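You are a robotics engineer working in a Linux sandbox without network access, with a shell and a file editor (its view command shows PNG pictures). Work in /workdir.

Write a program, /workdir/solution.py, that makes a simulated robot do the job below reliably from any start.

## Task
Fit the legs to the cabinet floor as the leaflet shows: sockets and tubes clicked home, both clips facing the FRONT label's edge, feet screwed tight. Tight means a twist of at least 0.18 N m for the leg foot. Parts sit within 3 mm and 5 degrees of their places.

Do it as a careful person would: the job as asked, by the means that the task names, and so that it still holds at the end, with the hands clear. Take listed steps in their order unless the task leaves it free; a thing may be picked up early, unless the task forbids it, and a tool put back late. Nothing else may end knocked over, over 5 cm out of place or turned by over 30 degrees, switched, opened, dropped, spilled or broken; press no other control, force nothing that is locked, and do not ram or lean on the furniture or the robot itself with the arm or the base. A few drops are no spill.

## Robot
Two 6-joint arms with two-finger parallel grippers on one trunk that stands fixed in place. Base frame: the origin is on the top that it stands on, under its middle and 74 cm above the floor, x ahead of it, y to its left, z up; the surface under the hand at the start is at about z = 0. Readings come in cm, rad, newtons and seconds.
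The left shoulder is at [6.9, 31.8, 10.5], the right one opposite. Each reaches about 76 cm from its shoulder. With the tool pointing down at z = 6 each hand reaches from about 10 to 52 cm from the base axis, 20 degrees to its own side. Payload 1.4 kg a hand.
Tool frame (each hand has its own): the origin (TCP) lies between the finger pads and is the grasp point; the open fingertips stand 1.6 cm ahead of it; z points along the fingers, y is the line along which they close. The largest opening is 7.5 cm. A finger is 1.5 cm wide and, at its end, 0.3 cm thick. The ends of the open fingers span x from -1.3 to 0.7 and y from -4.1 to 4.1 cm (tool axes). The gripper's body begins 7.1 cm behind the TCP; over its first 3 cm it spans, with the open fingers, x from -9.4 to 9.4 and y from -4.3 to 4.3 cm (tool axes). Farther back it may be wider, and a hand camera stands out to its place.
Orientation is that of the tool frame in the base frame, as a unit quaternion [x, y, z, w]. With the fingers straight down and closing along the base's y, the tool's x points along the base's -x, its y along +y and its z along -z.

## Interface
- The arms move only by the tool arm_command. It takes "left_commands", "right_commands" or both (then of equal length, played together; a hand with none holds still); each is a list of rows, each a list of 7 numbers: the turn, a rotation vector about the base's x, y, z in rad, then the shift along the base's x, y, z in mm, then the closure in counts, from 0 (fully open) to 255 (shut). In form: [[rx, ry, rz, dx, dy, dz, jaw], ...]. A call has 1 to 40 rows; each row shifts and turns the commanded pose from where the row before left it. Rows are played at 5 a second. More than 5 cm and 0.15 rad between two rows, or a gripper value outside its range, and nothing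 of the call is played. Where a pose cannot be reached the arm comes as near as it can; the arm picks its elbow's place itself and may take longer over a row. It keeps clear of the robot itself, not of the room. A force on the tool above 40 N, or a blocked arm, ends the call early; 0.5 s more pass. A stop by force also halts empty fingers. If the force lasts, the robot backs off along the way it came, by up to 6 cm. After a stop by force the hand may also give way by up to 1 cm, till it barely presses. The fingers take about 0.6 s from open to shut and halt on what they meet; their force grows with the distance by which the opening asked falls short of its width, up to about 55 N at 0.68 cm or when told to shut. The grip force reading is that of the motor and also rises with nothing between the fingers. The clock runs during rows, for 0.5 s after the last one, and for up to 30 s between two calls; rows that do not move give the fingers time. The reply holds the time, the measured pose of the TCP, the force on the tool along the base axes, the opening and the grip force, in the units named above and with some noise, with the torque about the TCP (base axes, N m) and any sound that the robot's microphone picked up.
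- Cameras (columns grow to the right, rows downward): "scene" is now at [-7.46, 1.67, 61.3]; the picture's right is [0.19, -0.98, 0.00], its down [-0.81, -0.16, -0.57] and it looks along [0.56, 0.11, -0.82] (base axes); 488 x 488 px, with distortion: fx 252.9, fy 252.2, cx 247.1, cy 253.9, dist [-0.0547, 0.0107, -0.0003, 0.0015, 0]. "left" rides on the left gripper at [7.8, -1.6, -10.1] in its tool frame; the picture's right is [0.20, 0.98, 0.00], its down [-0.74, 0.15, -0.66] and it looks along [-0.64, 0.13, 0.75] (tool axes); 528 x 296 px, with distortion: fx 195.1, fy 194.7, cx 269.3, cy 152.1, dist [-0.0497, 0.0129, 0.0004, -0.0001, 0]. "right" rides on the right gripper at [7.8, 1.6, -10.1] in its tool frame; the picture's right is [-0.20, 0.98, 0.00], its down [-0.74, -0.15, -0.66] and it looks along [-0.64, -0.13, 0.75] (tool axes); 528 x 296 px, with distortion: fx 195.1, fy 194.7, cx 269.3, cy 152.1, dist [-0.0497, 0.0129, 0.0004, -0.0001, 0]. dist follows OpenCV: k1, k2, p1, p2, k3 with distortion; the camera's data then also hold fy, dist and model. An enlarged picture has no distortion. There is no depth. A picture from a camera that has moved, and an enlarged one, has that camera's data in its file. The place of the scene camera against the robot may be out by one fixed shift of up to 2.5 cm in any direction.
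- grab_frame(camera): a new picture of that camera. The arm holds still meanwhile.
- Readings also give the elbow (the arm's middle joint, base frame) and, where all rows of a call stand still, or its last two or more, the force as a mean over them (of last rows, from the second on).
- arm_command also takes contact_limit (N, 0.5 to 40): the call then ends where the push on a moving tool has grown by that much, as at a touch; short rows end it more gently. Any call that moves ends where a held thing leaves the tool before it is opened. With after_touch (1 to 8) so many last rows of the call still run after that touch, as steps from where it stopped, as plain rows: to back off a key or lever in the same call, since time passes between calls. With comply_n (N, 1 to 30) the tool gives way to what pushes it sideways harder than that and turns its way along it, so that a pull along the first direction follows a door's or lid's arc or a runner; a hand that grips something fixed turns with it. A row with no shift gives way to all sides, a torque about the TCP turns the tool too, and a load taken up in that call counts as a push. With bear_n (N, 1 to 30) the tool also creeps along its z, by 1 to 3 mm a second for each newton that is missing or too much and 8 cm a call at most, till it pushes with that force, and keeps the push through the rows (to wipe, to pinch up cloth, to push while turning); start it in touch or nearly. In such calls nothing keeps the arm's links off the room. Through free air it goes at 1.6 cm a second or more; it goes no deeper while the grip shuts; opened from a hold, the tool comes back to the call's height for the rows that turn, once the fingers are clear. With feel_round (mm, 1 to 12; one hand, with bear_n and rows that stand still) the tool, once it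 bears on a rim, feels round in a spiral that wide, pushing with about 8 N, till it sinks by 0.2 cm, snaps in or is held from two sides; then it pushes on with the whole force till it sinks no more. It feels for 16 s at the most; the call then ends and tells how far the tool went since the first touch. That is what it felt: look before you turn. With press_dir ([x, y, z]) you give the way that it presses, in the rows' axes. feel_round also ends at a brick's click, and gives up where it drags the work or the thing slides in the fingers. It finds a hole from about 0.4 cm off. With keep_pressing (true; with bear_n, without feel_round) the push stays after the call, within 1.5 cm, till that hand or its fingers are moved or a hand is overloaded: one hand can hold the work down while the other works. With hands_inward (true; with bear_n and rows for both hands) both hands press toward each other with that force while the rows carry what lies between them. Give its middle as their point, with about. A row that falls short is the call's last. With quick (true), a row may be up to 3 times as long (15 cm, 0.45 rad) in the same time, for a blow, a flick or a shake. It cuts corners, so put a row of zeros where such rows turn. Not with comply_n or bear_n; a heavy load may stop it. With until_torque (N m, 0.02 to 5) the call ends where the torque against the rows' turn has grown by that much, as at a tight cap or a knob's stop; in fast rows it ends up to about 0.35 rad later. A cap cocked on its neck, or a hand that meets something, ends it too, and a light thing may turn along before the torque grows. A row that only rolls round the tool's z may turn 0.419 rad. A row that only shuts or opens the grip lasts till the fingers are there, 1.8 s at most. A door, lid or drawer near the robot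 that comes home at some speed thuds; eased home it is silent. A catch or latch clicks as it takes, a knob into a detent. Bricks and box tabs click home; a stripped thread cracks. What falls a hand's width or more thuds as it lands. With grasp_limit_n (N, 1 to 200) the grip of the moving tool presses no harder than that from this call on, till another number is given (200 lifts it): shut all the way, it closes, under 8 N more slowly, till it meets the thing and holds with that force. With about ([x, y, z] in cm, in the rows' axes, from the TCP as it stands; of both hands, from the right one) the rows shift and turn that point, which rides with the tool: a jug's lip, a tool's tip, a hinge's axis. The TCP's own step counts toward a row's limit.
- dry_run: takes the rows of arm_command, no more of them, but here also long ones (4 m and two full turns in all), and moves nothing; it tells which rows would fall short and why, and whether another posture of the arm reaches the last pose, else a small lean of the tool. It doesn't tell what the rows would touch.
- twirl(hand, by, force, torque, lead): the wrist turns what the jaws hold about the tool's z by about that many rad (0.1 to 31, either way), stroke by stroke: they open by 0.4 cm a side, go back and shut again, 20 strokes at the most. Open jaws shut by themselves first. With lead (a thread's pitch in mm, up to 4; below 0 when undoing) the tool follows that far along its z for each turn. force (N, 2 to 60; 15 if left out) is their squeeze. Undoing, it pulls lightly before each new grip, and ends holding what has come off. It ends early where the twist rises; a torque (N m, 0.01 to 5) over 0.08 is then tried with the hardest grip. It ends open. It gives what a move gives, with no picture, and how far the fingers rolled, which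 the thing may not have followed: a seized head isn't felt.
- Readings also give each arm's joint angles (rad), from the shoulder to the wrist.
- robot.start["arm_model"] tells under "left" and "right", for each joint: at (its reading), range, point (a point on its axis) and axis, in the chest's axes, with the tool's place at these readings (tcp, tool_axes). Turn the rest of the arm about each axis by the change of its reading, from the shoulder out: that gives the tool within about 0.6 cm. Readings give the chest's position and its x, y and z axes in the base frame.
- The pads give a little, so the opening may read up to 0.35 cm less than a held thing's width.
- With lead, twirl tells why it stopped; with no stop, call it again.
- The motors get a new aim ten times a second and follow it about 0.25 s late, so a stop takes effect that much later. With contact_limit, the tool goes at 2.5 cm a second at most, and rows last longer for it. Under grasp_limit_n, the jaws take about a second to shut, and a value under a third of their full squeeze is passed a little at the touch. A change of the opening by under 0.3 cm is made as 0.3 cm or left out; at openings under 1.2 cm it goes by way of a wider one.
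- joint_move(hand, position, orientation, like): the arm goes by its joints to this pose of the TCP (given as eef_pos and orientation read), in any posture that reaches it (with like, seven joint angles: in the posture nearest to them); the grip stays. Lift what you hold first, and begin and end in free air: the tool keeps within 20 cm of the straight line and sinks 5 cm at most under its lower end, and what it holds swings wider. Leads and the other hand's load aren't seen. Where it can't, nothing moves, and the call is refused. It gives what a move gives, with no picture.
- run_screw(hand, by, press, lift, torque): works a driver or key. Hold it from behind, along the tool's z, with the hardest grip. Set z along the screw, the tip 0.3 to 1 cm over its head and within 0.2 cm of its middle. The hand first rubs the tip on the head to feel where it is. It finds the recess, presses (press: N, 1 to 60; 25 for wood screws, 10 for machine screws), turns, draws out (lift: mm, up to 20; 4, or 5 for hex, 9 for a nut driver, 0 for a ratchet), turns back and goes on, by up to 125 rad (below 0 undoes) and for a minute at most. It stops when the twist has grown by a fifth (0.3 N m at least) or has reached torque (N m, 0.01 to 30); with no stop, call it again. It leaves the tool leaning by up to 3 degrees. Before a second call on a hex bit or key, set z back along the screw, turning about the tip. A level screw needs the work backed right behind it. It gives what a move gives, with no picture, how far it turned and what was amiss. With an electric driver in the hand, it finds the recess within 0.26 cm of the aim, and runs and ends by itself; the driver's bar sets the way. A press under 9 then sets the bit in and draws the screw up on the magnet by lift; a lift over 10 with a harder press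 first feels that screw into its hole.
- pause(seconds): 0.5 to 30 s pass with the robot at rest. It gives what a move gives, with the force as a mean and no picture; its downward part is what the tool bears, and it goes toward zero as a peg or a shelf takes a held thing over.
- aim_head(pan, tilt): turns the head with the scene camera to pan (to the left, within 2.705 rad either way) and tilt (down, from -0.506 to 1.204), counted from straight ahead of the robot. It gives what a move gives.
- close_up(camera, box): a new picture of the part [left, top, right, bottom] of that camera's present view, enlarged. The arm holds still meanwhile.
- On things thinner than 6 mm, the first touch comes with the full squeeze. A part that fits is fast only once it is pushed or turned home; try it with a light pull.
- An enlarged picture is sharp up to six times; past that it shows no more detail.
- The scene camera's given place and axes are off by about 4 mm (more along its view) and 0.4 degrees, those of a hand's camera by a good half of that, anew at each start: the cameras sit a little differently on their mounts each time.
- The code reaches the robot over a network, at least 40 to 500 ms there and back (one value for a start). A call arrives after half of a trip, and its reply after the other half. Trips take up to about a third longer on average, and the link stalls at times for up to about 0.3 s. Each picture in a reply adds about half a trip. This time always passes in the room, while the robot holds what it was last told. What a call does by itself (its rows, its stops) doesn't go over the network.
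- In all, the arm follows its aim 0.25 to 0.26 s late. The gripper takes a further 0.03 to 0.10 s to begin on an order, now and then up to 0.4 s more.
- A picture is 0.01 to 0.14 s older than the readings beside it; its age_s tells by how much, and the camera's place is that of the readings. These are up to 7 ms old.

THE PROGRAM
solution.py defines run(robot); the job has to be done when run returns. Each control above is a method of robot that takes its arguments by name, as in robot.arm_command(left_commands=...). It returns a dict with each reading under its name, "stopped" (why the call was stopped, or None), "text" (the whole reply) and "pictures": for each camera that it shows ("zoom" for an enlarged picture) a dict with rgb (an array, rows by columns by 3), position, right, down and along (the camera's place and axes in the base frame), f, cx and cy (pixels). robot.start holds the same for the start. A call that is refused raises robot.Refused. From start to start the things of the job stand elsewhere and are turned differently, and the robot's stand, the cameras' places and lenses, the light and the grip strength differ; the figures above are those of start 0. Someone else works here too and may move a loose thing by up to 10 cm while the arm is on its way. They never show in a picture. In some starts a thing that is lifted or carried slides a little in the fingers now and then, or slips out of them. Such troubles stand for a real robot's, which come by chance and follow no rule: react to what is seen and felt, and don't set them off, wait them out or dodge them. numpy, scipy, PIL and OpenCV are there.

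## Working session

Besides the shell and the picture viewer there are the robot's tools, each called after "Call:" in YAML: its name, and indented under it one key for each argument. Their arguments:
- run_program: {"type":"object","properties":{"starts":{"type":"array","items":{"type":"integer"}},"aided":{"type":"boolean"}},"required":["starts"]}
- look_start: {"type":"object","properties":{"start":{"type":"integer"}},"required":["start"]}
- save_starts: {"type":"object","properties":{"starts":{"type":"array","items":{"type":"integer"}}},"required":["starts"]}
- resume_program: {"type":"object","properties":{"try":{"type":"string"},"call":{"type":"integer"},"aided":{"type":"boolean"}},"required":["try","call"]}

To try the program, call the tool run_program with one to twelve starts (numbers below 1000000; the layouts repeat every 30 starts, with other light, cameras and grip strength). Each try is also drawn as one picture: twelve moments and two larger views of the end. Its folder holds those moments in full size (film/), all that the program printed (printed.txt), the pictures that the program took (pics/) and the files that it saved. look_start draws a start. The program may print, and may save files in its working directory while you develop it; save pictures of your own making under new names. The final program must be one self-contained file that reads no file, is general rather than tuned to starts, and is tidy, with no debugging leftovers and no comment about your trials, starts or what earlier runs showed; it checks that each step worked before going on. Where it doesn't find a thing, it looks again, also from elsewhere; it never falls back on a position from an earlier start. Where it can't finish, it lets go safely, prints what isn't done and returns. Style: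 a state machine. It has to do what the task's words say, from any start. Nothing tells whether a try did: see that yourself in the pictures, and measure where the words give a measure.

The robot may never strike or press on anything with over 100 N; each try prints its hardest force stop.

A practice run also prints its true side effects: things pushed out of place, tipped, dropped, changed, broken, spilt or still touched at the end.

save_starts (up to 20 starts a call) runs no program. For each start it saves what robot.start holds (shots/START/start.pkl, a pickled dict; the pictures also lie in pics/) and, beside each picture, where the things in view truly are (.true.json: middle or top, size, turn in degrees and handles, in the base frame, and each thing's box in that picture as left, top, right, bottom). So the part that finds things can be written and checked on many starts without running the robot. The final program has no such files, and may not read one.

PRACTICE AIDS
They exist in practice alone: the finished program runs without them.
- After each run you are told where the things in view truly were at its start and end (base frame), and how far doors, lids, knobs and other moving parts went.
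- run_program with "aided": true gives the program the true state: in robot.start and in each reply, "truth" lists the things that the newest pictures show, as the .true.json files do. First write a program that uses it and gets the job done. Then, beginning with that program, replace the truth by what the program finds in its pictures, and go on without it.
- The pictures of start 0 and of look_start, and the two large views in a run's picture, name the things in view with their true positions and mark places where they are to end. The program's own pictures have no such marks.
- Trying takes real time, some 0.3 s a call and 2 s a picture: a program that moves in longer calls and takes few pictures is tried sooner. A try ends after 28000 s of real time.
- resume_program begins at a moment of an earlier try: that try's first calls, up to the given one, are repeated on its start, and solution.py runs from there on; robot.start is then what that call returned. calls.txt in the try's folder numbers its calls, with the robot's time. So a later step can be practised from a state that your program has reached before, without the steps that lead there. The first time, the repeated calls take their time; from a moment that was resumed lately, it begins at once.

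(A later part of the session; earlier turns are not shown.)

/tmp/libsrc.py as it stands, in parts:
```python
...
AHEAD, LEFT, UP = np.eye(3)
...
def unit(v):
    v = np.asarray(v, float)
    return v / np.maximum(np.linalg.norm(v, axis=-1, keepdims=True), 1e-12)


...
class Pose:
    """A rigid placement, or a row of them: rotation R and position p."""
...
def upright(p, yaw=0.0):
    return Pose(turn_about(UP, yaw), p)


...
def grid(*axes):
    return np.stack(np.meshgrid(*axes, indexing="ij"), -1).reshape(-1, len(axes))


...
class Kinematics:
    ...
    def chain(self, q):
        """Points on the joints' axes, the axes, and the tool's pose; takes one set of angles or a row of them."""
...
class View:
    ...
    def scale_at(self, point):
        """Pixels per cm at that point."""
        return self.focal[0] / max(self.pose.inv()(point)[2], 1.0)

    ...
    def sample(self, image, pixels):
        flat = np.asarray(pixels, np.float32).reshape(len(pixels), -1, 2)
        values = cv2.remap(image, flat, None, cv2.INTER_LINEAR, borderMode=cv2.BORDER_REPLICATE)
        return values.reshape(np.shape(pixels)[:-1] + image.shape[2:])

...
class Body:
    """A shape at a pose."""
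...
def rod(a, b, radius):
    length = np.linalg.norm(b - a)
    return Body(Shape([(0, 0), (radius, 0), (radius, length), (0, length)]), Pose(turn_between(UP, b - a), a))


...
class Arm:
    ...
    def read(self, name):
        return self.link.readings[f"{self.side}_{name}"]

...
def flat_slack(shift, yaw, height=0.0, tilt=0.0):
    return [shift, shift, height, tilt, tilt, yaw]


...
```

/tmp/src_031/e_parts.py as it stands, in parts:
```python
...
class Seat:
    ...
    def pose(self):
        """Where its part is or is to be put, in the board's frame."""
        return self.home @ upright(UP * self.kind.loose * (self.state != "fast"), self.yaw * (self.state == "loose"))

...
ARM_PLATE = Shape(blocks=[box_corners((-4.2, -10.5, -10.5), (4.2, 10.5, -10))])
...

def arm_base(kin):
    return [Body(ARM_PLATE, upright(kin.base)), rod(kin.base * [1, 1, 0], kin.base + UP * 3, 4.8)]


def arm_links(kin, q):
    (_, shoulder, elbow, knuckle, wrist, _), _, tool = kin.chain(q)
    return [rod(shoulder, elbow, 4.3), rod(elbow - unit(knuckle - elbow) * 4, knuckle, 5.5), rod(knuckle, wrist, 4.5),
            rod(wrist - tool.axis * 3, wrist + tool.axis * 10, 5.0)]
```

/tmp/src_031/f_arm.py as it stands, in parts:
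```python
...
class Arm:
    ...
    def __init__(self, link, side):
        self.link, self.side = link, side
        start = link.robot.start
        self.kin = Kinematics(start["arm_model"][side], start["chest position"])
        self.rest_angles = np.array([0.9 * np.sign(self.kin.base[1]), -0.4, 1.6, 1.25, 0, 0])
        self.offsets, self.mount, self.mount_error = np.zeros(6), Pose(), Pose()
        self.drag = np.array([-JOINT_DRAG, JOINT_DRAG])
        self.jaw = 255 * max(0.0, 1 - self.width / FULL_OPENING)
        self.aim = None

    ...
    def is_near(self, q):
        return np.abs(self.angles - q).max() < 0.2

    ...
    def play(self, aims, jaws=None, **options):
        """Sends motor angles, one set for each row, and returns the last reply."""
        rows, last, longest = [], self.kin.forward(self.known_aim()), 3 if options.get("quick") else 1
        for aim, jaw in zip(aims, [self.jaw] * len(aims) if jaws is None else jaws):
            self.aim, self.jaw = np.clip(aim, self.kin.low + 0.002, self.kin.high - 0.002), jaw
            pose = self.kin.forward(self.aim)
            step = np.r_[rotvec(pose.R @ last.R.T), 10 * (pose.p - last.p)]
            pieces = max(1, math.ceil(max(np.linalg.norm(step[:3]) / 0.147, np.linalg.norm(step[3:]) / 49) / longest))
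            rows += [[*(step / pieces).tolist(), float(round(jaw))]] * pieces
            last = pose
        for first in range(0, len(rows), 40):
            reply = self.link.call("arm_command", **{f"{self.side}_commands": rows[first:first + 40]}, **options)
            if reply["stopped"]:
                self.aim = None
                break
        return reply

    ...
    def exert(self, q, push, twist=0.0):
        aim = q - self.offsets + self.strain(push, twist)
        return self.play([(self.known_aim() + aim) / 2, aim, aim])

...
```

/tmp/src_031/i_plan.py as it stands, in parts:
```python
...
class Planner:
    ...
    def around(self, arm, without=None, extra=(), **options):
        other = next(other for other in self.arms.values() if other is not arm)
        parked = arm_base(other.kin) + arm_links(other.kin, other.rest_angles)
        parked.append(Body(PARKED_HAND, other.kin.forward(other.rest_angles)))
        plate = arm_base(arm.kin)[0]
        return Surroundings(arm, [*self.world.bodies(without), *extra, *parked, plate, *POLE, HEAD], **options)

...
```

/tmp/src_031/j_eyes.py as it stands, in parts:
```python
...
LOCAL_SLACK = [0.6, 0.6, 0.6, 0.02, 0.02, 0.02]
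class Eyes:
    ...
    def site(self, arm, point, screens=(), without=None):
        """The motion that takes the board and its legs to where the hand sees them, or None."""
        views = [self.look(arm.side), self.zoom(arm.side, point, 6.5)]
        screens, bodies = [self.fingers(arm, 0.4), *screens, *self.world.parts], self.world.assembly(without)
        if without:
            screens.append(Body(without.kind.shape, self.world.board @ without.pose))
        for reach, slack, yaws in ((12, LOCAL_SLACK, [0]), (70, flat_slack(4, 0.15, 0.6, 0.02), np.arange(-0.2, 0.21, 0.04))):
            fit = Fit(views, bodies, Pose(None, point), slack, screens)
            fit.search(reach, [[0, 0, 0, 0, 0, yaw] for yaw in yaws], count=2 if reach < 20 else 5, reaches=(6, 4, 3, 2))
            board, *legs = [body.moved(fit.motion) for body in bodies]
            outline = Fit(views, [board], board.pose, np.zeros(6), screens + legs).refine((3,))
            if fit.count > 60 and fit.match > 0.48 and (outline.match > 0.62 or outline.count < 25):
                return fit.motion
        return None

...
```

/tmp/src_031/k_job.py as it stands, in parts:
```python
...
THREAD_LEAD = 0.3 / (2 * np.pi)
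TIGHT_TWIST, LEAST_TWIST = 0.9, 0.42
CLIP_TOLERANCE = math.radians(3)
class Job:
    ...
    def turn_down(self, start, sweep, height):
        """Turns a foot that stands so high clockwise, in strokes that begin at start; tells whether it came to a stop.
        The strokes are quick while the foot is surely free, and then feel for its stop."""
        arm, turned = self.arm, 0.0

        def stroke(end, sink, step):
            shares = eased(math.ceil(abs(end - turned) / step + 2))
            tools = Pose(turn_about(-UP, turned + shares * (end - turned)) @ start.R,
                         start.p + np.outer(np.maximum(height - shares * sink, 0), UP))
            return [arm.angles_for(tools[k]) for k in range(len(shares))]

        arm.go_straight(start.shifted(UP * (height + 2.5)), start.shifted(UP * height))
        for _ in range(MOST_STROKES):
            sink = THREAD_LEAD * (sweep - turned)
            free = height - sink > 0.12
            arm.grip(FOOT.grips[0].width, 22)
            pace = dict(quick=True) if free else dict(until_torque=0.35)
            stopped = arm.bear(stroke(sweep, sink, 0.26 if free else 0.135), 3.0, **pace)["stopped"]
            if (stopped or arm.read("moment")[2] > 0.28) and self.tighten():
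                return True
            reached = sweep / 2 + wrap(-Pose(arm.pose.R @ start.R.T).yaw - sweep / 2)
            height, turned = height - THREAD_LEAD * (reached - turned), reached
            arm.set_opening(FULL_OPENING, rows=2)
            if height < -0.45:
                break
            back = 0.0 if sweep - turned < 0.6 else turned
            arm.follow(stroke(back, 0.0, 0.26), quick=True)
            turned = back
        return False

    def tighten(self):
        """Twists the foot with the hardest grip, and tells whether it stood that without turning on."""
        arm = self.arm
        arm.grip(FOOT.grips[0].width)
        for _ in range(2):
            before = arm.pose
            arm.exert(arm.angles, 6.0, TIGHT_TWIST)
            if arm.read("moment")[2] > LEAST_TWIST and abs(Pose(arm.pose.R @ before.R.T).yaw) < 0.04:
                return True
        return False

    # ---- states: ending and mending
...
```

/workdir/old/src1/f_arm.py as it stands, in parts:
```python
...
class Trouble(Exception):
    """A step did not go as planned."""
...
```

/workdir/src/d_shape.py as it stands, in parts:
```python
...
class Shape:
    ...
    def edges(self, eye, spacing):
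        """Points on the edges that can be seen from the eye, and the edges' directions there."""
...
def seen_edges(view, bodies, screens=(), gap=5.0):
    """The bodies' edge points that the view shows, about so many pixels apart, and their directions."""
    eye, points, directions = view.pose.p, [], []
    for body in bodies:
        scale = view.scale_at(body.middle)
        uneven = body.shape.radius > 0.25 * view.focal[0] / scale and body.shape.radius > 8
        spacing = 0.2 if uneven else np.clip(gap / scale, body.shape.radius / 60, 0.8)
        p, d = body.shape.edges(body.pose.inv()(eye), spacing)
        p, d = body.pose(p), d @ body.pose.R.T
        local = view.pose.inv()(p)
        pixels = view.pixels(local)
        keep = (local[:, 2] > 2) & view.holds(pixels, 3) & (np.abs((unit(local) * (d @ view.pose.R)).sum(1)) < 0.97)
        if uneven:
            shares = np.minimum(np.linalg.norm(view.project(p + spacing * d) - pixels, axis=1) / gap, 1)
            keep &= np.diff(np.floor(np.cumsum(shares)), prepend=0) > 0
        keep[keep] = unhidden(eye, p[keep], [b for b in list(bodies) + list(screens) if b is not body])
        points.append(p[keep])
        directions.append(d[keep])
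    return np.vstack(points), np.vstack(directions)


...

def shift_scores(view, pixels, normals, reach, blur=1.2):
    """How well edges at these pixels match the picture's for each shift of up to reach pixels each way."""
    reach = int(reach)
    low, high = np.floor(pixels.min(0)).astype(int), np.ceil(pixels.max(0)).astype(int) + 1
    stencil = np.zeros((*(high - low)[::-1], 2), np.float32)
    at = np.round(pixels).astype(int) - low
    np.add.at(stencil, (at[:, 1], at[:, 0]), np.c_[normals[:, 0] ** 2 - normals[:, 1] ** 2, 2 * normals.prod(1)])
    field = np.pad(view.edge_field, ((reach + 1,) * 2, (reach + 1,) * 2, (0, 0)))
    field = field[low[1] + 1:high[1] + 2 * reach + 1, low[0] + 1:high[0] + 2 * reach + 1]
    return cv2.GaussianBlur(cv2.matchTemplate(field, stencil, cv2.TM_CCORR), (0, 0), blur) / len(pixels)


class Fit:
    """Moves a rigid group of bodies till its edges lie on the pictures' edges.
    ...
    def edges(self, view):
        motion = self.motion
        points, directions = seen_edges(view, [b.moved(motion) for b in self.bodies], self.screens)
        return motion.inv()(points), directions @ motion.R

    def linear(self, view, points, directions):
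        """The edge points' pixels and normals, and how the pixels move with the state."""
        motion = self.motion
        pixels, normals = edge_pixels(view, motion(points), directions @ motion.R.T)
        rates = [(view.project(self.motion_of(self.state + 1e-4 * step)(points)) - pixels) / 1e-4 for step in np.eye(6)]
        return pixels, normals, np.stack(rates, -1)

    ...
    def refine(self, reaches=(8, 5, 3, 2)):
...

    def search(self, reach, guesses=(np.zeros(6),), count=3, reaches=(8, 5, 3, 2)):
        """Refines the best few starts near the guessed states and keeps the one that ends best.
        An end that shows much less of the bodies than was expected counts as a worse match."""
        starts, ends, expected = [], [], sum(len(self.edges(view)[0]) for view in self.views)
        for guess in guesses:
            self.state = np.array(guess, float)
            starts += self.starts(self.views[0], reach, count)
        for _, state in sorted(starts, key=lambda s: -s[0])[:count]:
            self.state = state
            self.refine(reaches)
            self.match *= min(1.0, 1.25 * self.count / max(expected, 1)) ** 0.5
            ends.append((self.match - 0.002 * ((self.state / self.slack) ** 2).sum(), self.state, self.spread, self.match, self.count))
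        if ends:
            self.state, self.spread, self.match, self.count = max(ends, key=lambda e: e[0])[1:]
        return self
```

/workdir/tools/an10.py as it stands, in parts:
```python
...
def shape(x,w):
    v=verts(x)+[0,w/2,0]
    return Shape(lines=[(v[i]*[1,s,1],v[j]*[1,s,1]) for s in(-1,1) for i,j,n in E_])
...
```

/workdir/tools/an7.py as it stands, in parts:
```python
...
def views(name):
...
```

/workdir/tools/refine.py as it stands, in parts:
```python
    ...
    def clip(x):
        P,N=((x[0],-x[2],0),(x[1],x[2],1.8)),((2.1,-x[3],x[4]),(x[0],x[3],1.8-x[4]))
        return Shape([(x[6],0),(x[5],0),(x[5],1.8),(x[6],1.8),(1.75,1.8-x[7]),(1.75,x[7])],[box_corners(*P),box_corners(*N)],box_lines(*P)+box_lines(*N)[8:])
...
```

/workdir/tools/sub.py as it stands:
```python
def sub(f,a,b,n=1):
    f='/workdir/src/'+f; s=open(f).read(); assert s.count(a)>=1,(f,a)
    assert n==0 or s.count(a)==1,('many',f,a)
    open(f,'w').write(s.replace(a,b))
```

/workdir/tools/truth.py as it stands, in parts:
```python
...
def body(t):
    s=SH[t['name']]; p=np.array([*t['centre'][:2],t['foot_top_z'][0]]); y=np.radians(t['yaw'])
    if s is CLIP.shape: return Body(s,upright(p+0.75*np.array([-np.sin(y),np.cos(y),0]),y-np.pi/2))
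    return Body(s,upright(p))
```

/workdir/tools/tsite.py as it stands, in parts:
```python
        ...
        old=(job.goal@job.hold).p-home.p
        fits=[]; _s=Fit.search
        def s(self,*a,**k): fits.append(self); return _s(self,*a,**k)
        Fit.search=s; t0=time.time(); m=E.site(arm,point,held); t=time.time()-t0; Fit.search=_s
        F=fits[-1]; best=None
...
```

```bash
cd /workdir/tools && cat > _e.py <<'E'
from sub import sub
sub('d_shape.py','''        scale = view.scale_at(body.middle)
        uneven = body.shape.radius > 0.25 * view.focal[0] / scale and body.shape.radius > 8
        spacing = 0.2 if uneven else np.clip(gap / scale, body.shape.radius / 60, 0.8)
''','''        uneven = 8 < body.shape.radius > 0.25 * np.linalg.norm(body.middle - eye)
        spacing = 0.2 if uneven else np.clip(gap / view.scale_at(body.middle), body.shape.radius / 60, 0.8)
''')
sub('d_shape.py','''def shift_scores(''','''def doubled(normals):
    """The cosine and sine of twice the normals' direction."""
    return np.c_[normals[:, 0] ** 2 - normals[:, 1] ** 2, 2 * normals.prod(1)]


def shift_scores(''')
sub('d_shape.py','''(at[:, 1], at[:, 0]), np.c_[normals[:, 0] ** 2 - normals[:, 1] ** 2, 2 * normals.prod(1)])''','''(at[:, 1], at[:, 0]), doubled(normals))''')
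s=open('/workdir/src/d_shape.py').read()
a=s.index('    def search(self, reach')
s=s[:a]+'''    def best_of(self, starts, reaches):
        """Refines each of the starts and keeps the one that ends best.
        An end that shows much less of the bodies than was expected counts as a worse match."""
        self.state = np.zeros(6)
        ends, expected = [], sum(len(self.edges(view)[0]) for view in self.views)
        for self.state in starts:
            self.refine(reaches)
            self.match *= min(1.0, 1.25 * self.count / max(expected, 1)) ** 0.5
            ends.append((self.state, self.spread, self.match, self.count))
        if ends:
            self.state, self.spread, self.match, self.count = max(ends, key=lambda e: e[2] - 0.002 * ((e[0] / self.slack) ** 2).sum())
        return self

    def search(self, reach, guesses=(np.zeros(6),), count=3, reaches=(8, 5, 3, 2)):
        """Starts from the guessed states, each shifted by up to reach pixels in the first view."""
        starts = []
        for self.state in np.array(guesses, float):
            starts += self.starts(self.views[0], reach, count)
        return self.best_of([state for _, state in sorted(starts, key=lambda start: -start[0])[:count]], reaches)

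    def scan(self, reach, step=0.15, count=3, reaches=(8, 5, 3, 2)):
        """Starts from the shifts, of up to reach cm along each axis, that match best in all views together."""
        ticks = np.arange(-reach, reach + step / 2, step)
        shifts = grid(ticks, ticks, ticks)
        scores = np.zeros(len(shifts))
        for view in self.views:
            points, directions = self.edges(view)
            if len(points):
                stride = 1 + len(points) // 400
                pixels, normals, rates = self.linear(view, points[::stride], directions[::stride])
                shifted = pixels + np.einsum("nik,sk->sni", rates[..., :3], shifts)
                field = view.sample(cv2.GaussianBlur(view.edge_field, (0, 0), 1.5), shifted)
                scores += stride * np.einsum("sni,ni->s", field, doubled(normals))
        peaks = np.nonzero(scores == ndimage.maximum_filter(scores.reshape([len(ticks)] * 3), 5).ravel())[0]
        return self.best_of([np.r_[shifts[k], 0, 0, 0] for k in peaks[np.argsort(-scores[peaks])[:count]]], reaches)

'''
open('/workdir/src/d_shape.py','w').write(s)
sub('j_eyes.py','''        for reach, slack, yaws in ((12, LOCAL_SLACK, [0]), (70, flat_slack(4, 0.15, 0.6, 0.02), np.arange(-0.2, 0.21, 0.04))):
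            fit = Fit(views, bodies, Pose(None, point), slack, screens)
            fit.search(reach, [[0, 0, 0, 0, 0, yaw] for yaw in yaws], count=2 if reach < 20 else 5, reaches=(6, 4, 3, 2))
''','''        for far in (False, True):
            fit = Fit(views, bodies, Pose(None, point), flat_slack(4, 0.15, 0.6, 0.02) if far else LOCAL_SLACK, screens)
            if far:
                fit.search(70, [[0, 0, 0, 0, 0, yaw] for yaw in np.arange(-0.2, 0.21, 0.04)], count=5, reaches=(12, 8, 5, 3, 2))
            else:
                fit.scan(1.35)
''')
E
python3 _e.py; sed -i 's/fits=\[\]; _s=Fit.search/fits=[]; _s=Fit.best_of/; s/Fit.search=s;/Fit.best_of=s;/; s/Fit.search=_s/Fit.best_of=_s/' tsite.py; python3 tsite.py 031_start10 031_start0
```

```text
s0073 sock old [-1.6  1.  -2.1] new [-1.5  1.1 -2.1] 0.96 n253 ref [-1.5  1.1 -2.1] 0.96 0.2s
s0093 sock old [-3.  -0.6 -0.1] new [-3.  -0.6 -0.1] 0.78 n558 ref [-3.  -0.6 -0.1] 0.78 0.4s
s0116 sock old [0.2 0.4 0.5] new [0.4 5.3 0.2] 0.88 n443 ref [0.4 5.3 0.2] 0.88 0.5s
s0155 sock old [-2.6 -3.8  4.3] new [-2.6 -3.8  4.3] 0.77 n614 ref [-2.6 -3.8  4.3] 0.77 0.6s
s0212 tube old [0.4 2.5 0.2] new [0.4 2.5 0.2] 0.85 n240 ref [0.4 2.5 0.2] 0.85 0.6s
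s0249 tube old [-4.9  0.6  2.6] new [-4.9  0.6  2.5] 0.80 n411 ref [-4.9  0.6  2.5] 0.80 0.6s
s0286 tube old [1.4 2.6 0.5] new [1.4 2.6 0.4] 0.81 n812 ref [1.4 2.6 0.5] 0.81 0.8s
s0307 tube old [ 1.2 -0.   0.3] new [ 1.2 -0.   0.3] 0.78 n1179 ref [ 1.2 -0.   0.3] 0.79 0.5s
s0331 clip old [0.5 0.8 2. ] new [0.5 0.8 1.9] 0.78 n809 ref [0.5 0.8 2. ] 0.78 1.2s
s0357 clip old [-0.6 -4.3  9.8] new [-0.6 -4.2  9.9] 0.75 n1012 ref [-0.6 -4.3  9.8] 0.75 1.3s
s0429 foot old [-0.6  2.9  1.1] new [-0.6  3.   1. ] 0.85 n101 ref [-0.6  2.9  1. ] 0.85 1.2s
s0492 foot old [-1.   1.9  5.2] new [-1.   1.8  5.3] 0.72 n1607 ref [-1.   1.8  5.3] 0.72 1.6s
s0546 foot old [ 1.2  2.7 -1.1] new [2.  2.9 0.4] 0.79 n1051 ref [2.  2.9 0.4] 0.79 1.5s
s0605 foot old [ 1.4 -0.4  0.8] new [ 1.5 -0.4  0.7] 0.76 n1630 ref [ 1.5 -0.4  0.7] 0.76 1.3s
s0077 sock old [2.1 3.9 1.1] new [2.1 4.  1.1] 0.99 n173 ref [2.1 4.  1.1] 0.99 0.1s
s0098 sock old [-0.9 -0.1 -0.2] new [-0.9 -0.1 -0.3] 0.78 n470 ref [-0.9 -0.1 -0.3] 0.79 0.4s
s0120 sock old [-2.8 -1.3  2. ] new [-2.8 -1.3  2. ] 0.99 n171 ref [-2.8 -1.3  2. ] 0.99 0.4s
s0148 sock old [-3.5  0.3  1.6] new [-3.5  0.3  1.6] 0.77 n621 ref [-3.5  0.3  1.6] 0.77 0.4s
s0175 tube old [3.5 3.6 6.2] new [3.8 6.5 1.9] 0.82 n734 ref [3.8 6.5 1.9] 0.82 0.6s
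s0200 tube old [1.4 2.7 2.6] new [2.9 6.2 0.3] 0.80 n1091 ref [2.9 6.2 0.3] 0.79 0.5s
s0233 tube old [-0.2 -3.   0.7] new [-0.1 -3.   0.5] 0.83 n431 ref [-0.1 -3.   0.6] 0.84 0.9s
s0267 tube old [-0.8 -0.7  0.1] new [-0.8 -0.7  0. ] 0.80 n1059 ref [-0.8 -0.7  0. ] 0.80 0.5s
s0313 clip old [2.9 4.3 0.2] new [2.9 4.3 0.3] 0.81 n982 ref [2.9 4.3 0.3] 0.81 1.2s
s0342 clip old [-8.8  0.2  2.2] new [-8.8  0.2  2.2] 0.82 n1146 ref [-8.8  0.2  2.2] 0.82 1.3s
s0389 foot old [1.9 0.  4. ] new [1.9 0.  4. ] 0.85 n308 ref [1.9 0.  4. ] 0.85 1.4s
s0445 foot old [1.5 2.1 0.4] new [1.7 2.2 0. ] 0.77 n1186 ref [1.7 2.2 0.1] 0.77 1.5s
s0502 foot old [ 1.4 -0.5  0.7] new [ 1.3 -0.5  0.8] 0.78 n1160 ref [ 1.3 -0.5  0.7] 0.79 1.6s
s0569 foot old [-2.1  1.  -0.1] new [-2.1  1.  -0.1] 0.73 n2274 ref [-2.1  1.  -0.1] 0.73 1.7s
```

```bash
cd /workdir/tools && cat > _e.py <<'E'
from sub import sub
sub('e_parts.py','''def arm_base(kin):
    return [Body(ARM_PLATE, upright(kin.base)), rod(kin.base * [1, 1, 0], kin.base + UP * 3, 4.8)]


def arm_links(kin, q):
    (_, shoulder, elbow, knuckle, wrist, _), _, tool = kin.chain(q)
    return [rod(shoulder, elbow, 4.3), rod(elbow - unit(knuckle - elbow) * 4, knuckle, 5.5), rod(knuckle, wrist, 4.5),
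            rod(wrist - tool.axis * 3, wrist + tool.axis * 10, 5.0)]''','''def arm_base(kin, margin=0.0):
    return [Body(ARM_PLATE, upright(kin.base)), rod(kin.base * [1, 1, 0], kin.base + UP * 3, 4.8 + margin)]


def arm_links(kin, q, margin=0.0):
    (_, shoulder, elbow, knuckle, wrist, _), _, tool = kin.chain(q)
    ends = [(shoulder, elbow), (elbow - unit(knuckle - elbow) * 4, knuckle), (knuckle, wrist),
            (wrist - tool.axis * 3, wrist + tool.axis * 10)]
    return [rod(a, b, radius + margin) for (a, b), radius in zip(ends, (4.3, 5.5, 4.5, 5.0))]''')
sub('i_plan.py','''arm_base(other.kin) + arm_links(other.kin, other.rest_angles)''','''arm_base(other.kin, 1.0) + arm_links(other.kin, other.rest_angles, 2.5)''')
sub('f_arm.py','''np.sign(self.kin.base[1]), -0.4, 1.6, 1.25, 0, 0])''','''np.sign(self.kin.base[1]), -0.15, 1.35, 1.25, 0, 0])''')
sub('f_arm.py','''            if reply["stopped"]:
                self.aim = None
                break
''','''            if reply["stopped"] or "would meet" in reply["text"]:
                self.aim = None
                break
''')
sub('f_arm.py','''        if reply["stopped"]:
            raise Trouble(f"the {self.side} arm was stopped: {reply['stopped']}")
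''','''        if self.aim is None or not self.is_near(path[-1]):
            self.aim = None
            raise Trouble(f"the {self.side} arm was stopped: {reply['stopped'] or 'something is in its way'}")
''')
sub('k_job.py','''        for _ in range(2):
            before = arm.pose
            arm.exert(arm.angles, 6.0, TIGHT_TWIST)
            if arm.read("moment")[2] > LEAST_TWIST and abs(Pose(arm.pose.R @ before.R.T).yaw) < 0.04:
                return True
        return False
''','''        for _ in range(5):
            arm.exert(arm.angles, 6.0, TIGHT_TWIST)
            if not RISING_TWIST < arm.read("moment")[2] < LEAST_TWIST:
                break
        return arm.read("moment")[2] >= LEAST_TWIST
''')
sub('k_job.py','''TIGHT_TWIST, LEAST_TWIST = 0.9, 0.42''','''RISING_TWIST, LEAST_TWIST, TIGHT_TWIST = 0.28, 0.52, 0.95''')
sub('k_job.py','''arm.read("moment")[2] > 0.28) and''','''arm.read("moment")[2] > RISING_TWIST) and''')
sub('k_job.py','''        """Twists the foot with the hardest grip, and tells whether it stood that without turning on."""''','''        """Twists the foot with the hardest grip, and tells whether it held against the twist."""''')
E
python3 _e.py; cd ..; tools/mk.sh ""
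```

```text
(no output)
```

Call:
run_program:
  starts: [2,3,12,15,17,18]
  aided: true

```text
start 2: the program ran to its end; ended at 954 s after 592 calls; force stops 0; side effects: none; picture: runs/032_start2/film.png
truly, at the start (base frame, cm): cabinet floor middle [32.0, -19.0, 1.1], turned -90.0 degrees; toe kick clip middle [46.9, 7.9, 0.9], turned -84.0 degrees; toe kick clip middle [33.7, 11.4, 0.9], turned -148.0 degrees; leg socket middle [13.3, 9.1, 1.9], turned -4.0 degrees; leg tube middle [23.8, -46.2, 4.4], turned -84.0 degrees; leg foot middle [23.1, -70.6, 2.3], turned 13.0 degrees; leg socket middle [15.0, 19.6, 1.9], turned -115.0 degrees; leg tube middle [31.8, -45.9, 4.4], turned -95.0 degrees; leg foot middle [52.1, -70.6, 2.3], turned -129.0 degrees; leg socket middle [24.4, 9.1, 1.9], turned -17.0 degrees; leg tube middle [40.0, -44.0, 2.1], turned 26.0 degrees; leg foot middle [61.4, -51.7, 2.3], turned 11.0 degrees; leg socket middle [29.1, 22.0, 1.9], turned -76.0 degrees; leg tube middle [49.8, -45.6, 4.4], turned -83.0 degrees; leg foot middle [20.7, -59.0, 2.3], turned 74.0 degrees; foot holder middle [34.5, -58.5, 1.1], turned -90.0 degrees
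truly, at the end (base frame, cm): cabinet floor middle [31.9, -19.0, 1.1], turned -90.0 degrees; toe kick clip middle [23.7, -4.5, 7.7], turned -90.0 degrees; toe kick clip middle [23.7, -33.6, 7.7], turned -90.0 degrees; leg socket middle [24.4, -33.5, 3.0], turned -137.0 degrees; leg tube middle [24.4, -33.5, 6.8], turned -55.0 degrees; leg foot middle [24.4, -33.5, 10.9], turned 71.0 degrees; leg socket middle [24.4, -4.5, 3.0], turned -116.0 degrees; leg tube middle [24.4, -4.5, 6.8], turned -6.0 degrees; leg foot middle [39.9, -4.5, 10.9], turned -55.0 degrees; leg socket middle [39.9, -33.5, 3.0], turned -93.0 degrees; leg tube middle [39.9, -4.5, 6.8], turned -67.0 degrees; leg foot middle [39.9, -33.5, 10.9], turned 24.0 degrees; leg socket middle [39.9, -4.5, 3.0], turned -93.0 degrees; leg tube middle [39.9, -33.5, 6.8], turned -25.0 degrees; leg foot middle [24.4, -4.5, 10.9], turned -168.0 degrees; foot holder middle [34.5, -58.5, 1.1], turned -90.0 degrees
t=949 setbacks 0 fast 14

start 3: the program ran to its end; ended at 1076 s after 610 calls; force stops 0; side effects: none; picture: runs/032_start3/film.png
truly, at the start (base frame, cm): cabinet floor middle [32.0, -19.0, 1.1], turned -90.0 degrees; toe kick clip middle [44.4, 10.1, 0.9], turned 40.0 degrees; toe kick clip middle [53.9, 18.0, 0.9], turned -170.0 degrees; leg socket middle [18.5, 8.4, 1.9], turned -102.0 degrees; leg tube middle [24.8, -45.8, 4.4], turned -86.0 degrees; leg foot middle [10.5, -47.8, 2.3], turned 24.0 degrees; leg socket middle [24.2, 18.6, 1.9], turned -157.0 degrees; leg tube middle [32.6, -44.6, 4.4], turned -97.0 degrees; leg foot middle [50.6, -57.8, 2.3], turned 69.0 degrees; leg socket middle [30.0, 9.1, 1.9], turned -90.0 degrees; leg tube middle [39.0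, -45.7, 4.4], turned -87.0 degrees; leg foot middle [22.6, -63.9, 2.3], turned 124.0 degrees; leg socket middle [36.1, 18.7, 1.9], turned -90.0 degrees; leg tube middle [50.8, -45.9, 2.1], turned 100.0 degrees; leg foot middle [50.2, -69.9, 2.3], turned 161.0 degrees; foot holder middle [34.5, -58.5, 1.1], turned -90.0 degrees
truly, at the end (base frame, cm): cabinet floor middle [31.9, -19.0, 1.1], turned -90.0 degrees; toe kick clip middle [23.7, -33.6, 7.7], turned -90.0 degrees; toe kick clip middle [23.7, -4.5, 7.7], turned -90.0 degrees; leg socket middle [24.5, -33.5, 3.0], turned 167.0 degrees; leg tube middle [24.5, -33.5, 6.8], turned -56.0 degrees; leg foot middle [24.4, -4.5, 10.9], turned 129.0 degrees; leg socket middle [39.9, -4.5, 3.0], turned -171.0 degrees; leg tube middle [24.4, -4.5, 6.8], turned -7.0 degrees; leg foot middle [40.0, -33.5, 10.9], turned 99.0 degrees; leg socket middle [40.0, -33.5, 3.0], turned -151.0 degrees; leg tube middle [40.0, -33.5, 6.8], turned -71.0 degrees; leg foot middle [24.5, -33.5, 10.9], turned 169.0 degrees; leg socket middle [24.4, -4.5, 3.0], turned -135.0 degrees; leg tube middle [39.9, -4.5, 6.8], turned 175.0 degrees; leg foot middle [39.9, -4.5, 10.9], turned -125.0 degrees; foot holder middle [34.5, -58.5, 1.1], turned -90.0 degrees
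t=1071 setbacks 0 fast 14

start 12: the program ran to its end; ended at 1086 s after 761 calls; force stops 0; side effects: none; picture: runs/032_start12/film.png
truly, at the start (base frame, cm): cabinet floor middle [32.0, 21.0, 1.1], turned -90.0 degrees; toe kick clip middle [56.3, 48.0, 0.9], turned 109.0 degrees; toe kick clip middle [45.9, 62.2, 0.9], turned -130.0 degrees; leg socket middle [25.9, 48.2, 1.9], turned -93.0 degrees; leg tube middle [25.6, -5.8, 2.1], turned 28.0 degrees; leg foot middle [36.8, -32.3, 2.3], turned 102.0 degrees; leg socket middle [16.3, 51.6, 1.9], turned -66.0 degrees; leg tube middle [33.1, -6.7, 4.4], turned -87.0 degrees; leg foot middle [54.1, -16.6, 2.3], turned -56.0 degrees; leg socket middle [33.6, 48.8, 1.9], turned -91.0 degrees; leg tube middle [39.1, -6.1, 4.4], turned -89.0 degrees; leg foot middle [9.9, -1.4, 2.3], turned -124.0 degrees; leg socket middle [22.6, 60.2, 1.9], turned -97.0 degrees; leg tube middle [51.1, -6.3, 4.4], turned -107.0 degrees; leg foot middle [13.4, -17.2, 2.3], turned 13.0 degrees; foot holder middle [34.5, -18.5, 1.1], turned -90.0 degrees
truly, at the end (base frame, cm): cabinet floor middle [32.0, 21.0, 1.1], turned -90.0 degrees; toe kick clip middle [56.3, 48.0, 0.9], turned 109.0 degrees; toe kick clip middle [23.7, 35.6, 7.7], turned -90.0 degrees; leg socket middle [24.5, 6.5, 3.0], turned -138.0 degrees; leg tube middle [40.0, 6.5, 6.8], turned 104.0 degrees; leg foot middle [36.8, -32.3, 2.3], turned 102.0 degrees; leg socket middle [40.0, 35.5, 3.0], turned -155.0 degrees; leg tube middle [40.0, 35.5, 6.8], turned -12.0 degrees; leg foot middle [54.1, -16.6, 2.3], turned -56.0 degrees; leg socket middle [24.5, 35.5, 3.0], turned -150.0 degrees; leg tube middle [24.5, 35.5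, 6.8], turned 30.0 degrees; leg foot middle [9.9, -1.4, 2.3], turned -124.0 degrees; leg socket middle [40.0, 6.5, 3.0], turned 172.0 degrees; leg tube middle [24.5, 6.5, 6.8], turned -16.0 degrees; leg foot middle [13.4, -17.2, 2.3], turned 13.0 degrees
t=1085 setbacks 25 fast 9

start 15: the program ran to its end; ended at 925 s after 587 calls; force stops 0; side effects: none; picture: runs/032_start15/film.png
truly, at the start (base frame, cm): cabinet floor middle [32.0, -19.0, 1.1], turned -90.0 degrees; toe kick clip middle [41.9, 10.6, 0.9], turned -68.0 degrees; toe kick clip middle [47.1, 24.6, 0.9], turned -163.0 degrees; leg socket middle [21.7, 11.1, 1.9], turned -113.0 degrees; leg tube middle [24.0, -46.9, 2.1], turned -33.0 degrees; leg foot middle [52.6, -57.4, 2.3], turned 96.0 degrees; leg socket middle [24.3, 21.8, 1.9], turned -89.0 degrees; leg tube middle [33.0, -45.6, 4.4], turned -95.0 degrees; leg foot middle [27.4, -71.5, 2.3], turned -151.0 degrees; leg socket middle [31.9, 10.9, 1.9], turned -105.0 degrees; leg tube middle [39.4, -45.6, 4.4], turned -89.0 degrees; leg foot middle [10.1, -44.4, 2.3], turned 19.0 degrees; leg socket middle [34.3, 20.2, 1.9], turned -76.0 degrees; leg tube middle [47.8, -49.8, 4.4], turned -101.0 degrees; foot holder middle [34.5, -58.5, 1.1], turned -90.0 degrees; leg leaflet middle [60.2, -23.8, 13.3], turned -90.0 degrees
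truly, at the end (base frame, cm): cabinet floor middle [32.0, -19.0, 1.1], turned -90.0 degrees; toe kick clip middle [23.7, -33.6, 7.7], turned -90.0 degrees; toe kick clip middle [23.7, -4.5, 7.7], turned -90.0 degrees; leg socket middle [40.0, -33.5, 3.0], turned 170.0 degrees; leg tube middle [24.5, -33.5, 6.8], turned 61.0 degrees; leg foot middle [39.9, -4.5, 10.9], turned 169.0 degrees; leg socket middle [24.4, -4.5, 3.0], turned -120.0 degrees; leg tube middle [40.0, -33.5, 6.8], turned -67.0 degrees; leg foot middle [24.4, -4.5, 10.9], turned -32.0 degrees; leg socket middle [24.5, -33.5, 3.0], turned -121.0 degrees; leg tube middle [24.4, -4.5, 6.8], turned -15.0 degrees; leg foot middle [40.0, -33.5, 10.9], turned 123.0 degrees; leg socket middle [39.9, -4.5, 3.0], turned -78.0 degrees; leg tube middle [39.9, -4.5, 6.8], turned -87.0 degrees; leg foot middle [24.5, -33.5, 10.9], turned 34.0 degrees; foot holder middle [34.5, -58.5, 1.1], turned -90.0 degrees
t=921 setbacks 0 fast 14

start 17: the program ran to its end; ended at 1238 s after 637 calls; force stops 0; side effects: none; picture: runs/032_start17/film.png
truly, at the start (base frame, cm): cabinet floor middle [32.0, -19.0, 1.1], turned -90.0 degrees; toe kick clip middle [51.1, 9.0, 0.9], turned -36.0 degrees; toe kick clip middle [44.3, 21.0, 0.9], turned -120.0 degrees; leg socket middle [23.9, 9.7, 1.9], turned -85.0 degrees; leg tube middle [21.2, -48.8, 4.4], turned -92.0 degrees; leg foot middle [55.8, -52.4, 2.3], turned 1.0 degrees; leg socket middle [21.9, 18.3, 1.9], turned -68.0 degrees; leg tube middle [30.3, -45.7, 2.1], turned 80.0 degrees; leg foot middle [15.2, -59.7, 2.3], turned 35.0 degrees; leg socket middle [32.8, 6.8, 1.9], turned -61.0 degrees; leg tube middle [38.8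, -45.8, 4.4], turned -62.0 degrees; leg foot middle [22.0, -71.2, 2.3], turned -18.0 degrees; leg socket middle [34.4, 20.4, 1.9], turned 158.0 degrees; leg tube middle [53.9, -44.6, 4.4], turned -90.0 degrees; leg foot middle [39.8, -72.5, 2.3], turned -111.0 degrees; foot holder middle [34.5, -58.5, 1.1], turned -90.0 degrees
truly, at the end (base frame, cm): cabinet floor middle [32.0, -19.0, 1.1], turned -90.0 degrees; toe kick clip middle [23.7, -4.5, 7.7], turned -90.0 degrees; toe kick clip middle [23.7, -33.6, 7.7], turned -90.0 degrees; leg socket middle [40.0, -33.5, 3.0], turned -161.0 degrees; leg tube middle [39.9, -4.5, 6.8], turned -3.0 degrees; leg foot middle [24.4, -4.5, 10.9], turned 90.0 degrees; leg socket middle [24.4, -4.5, 3.0], turned -56.0 degrees; leg tube middle [40.0, -33.5, 6.8], turned 136.0 degrees; leg foot middle [24.5, -33.5, 10.9], turned 93.0 degrees; leg socket middle [24.5, -33.5, 3.0], turned -167.0 degrees; leg tube middle [24.5, -33.5, 6.8], turned -63.0 degrees; leg foot middle [40.0, -33.5, 10.9], turned 40.0 degrees; leg socket middle [39.9, -4.5, 3.0], turned 170.0 degrees; leg tube middle [24.4, -4.5, 6.8], turned -18.0 degrees; leg foot middle [39.9, -4.5, 10.9], turned -23.0 degrees; foot holder middle [34.6, -58.6, 1.1], turned -90.0 degrees
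t=1232 setbacks 2 fast 14

start 18: the program ran to its end; ended at 942 s after 582 calls; force stops 0; side effects: none; picture: runs/032_start18/film.png
truly, at the start (base frame, cm): cabinet floor middle [32.0, -19.0, 1.1], turned -90.0 degrees; toe kick clip middle [49.8, 8.7, 0.9], turned -28.0 degrees; toe kick clip middle [45.2, 23.9, 0.9], turned -130.0 degrees; leg socket middle [21.8, 11.0, 1.9], turned -79.0 degrees; leg foot middle [57.1, -65.7, 2.3], turned -29.0 degrees; leg socket middle [22.1, 19.1, 1.9], turned -93.0 degrees; leg tube middle [33.1, -44.8, 2.1], turned 23.0 degrees; leg foot middle [22.4, -59.0, 2.3], turned -64.0 degrees; leg socket middle [34.8, 7.5, 1.9], turned -94.0 degrees; leg tube middle [39.0, -45.8, 4.4], turned -90.0 degrees; leg foot middle [28.1, -72.5, 2.3], turned -78.0 degrees; leg socket middle [35.2, 22.8, 1.9], turned -87.0 degrees; leg tube middle [48.4, -46.3, 4.4], turned -84.0 degrees; leg foot middle [55.1, -54.3, 2.3], turned 0.0 degrees; foot holder middle [30.9, -57.8, 1.1], turned -95.0 degrees
truly, at the end (base frame, cm): cabinet floor middle [31.9, -19.0, 1.1], turned -90.0 degrees; toe kick clip middle [23.6, -33.5, 7.7], turned -90.0 degrees; toe kick clip middle [23.7, -4.4, 7.7], turned -92.0 degrees; leg socket middle [24.4, -33.5, 3.0], turned -139.0 degrees; leg tube middle [24.4, -4.5, 6.8], turned 62.0 degrees; leg foot middle [39.9, -4.5, 10.9], turned 46.0 degrees; leg socket middle [24.4, -4.5, 3.0], turned -151.0 degrees; leg tube middle [39.9, -4.5, 6.8], turned 150.0 degrees; leg foot middle [24.4, -4.5, 10.9], turned 117.0 degrees; leg socket middle [39.9, -33.5, 3.0], turned -153.0 degrees; leg tube middle [39.9, -33.5, 6.8], turned -74.0 degrees; leg foot middle [24.4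, -33.5, 10.9], turned -32.0 degrees; leg socket middle [39.9, -4.5, 3.0], turned -161.0 degrees; leg tube middle [24.4, -33.5, 6.8], turned -70.0 degrees; leg foot middle [39.9, -33.5, 10.9], turned 16.0 degrees; foot holder middle [31.0, -57.8, 1.1], turned -94.0 degrees
t=936 setbacks 1 fast 14
```

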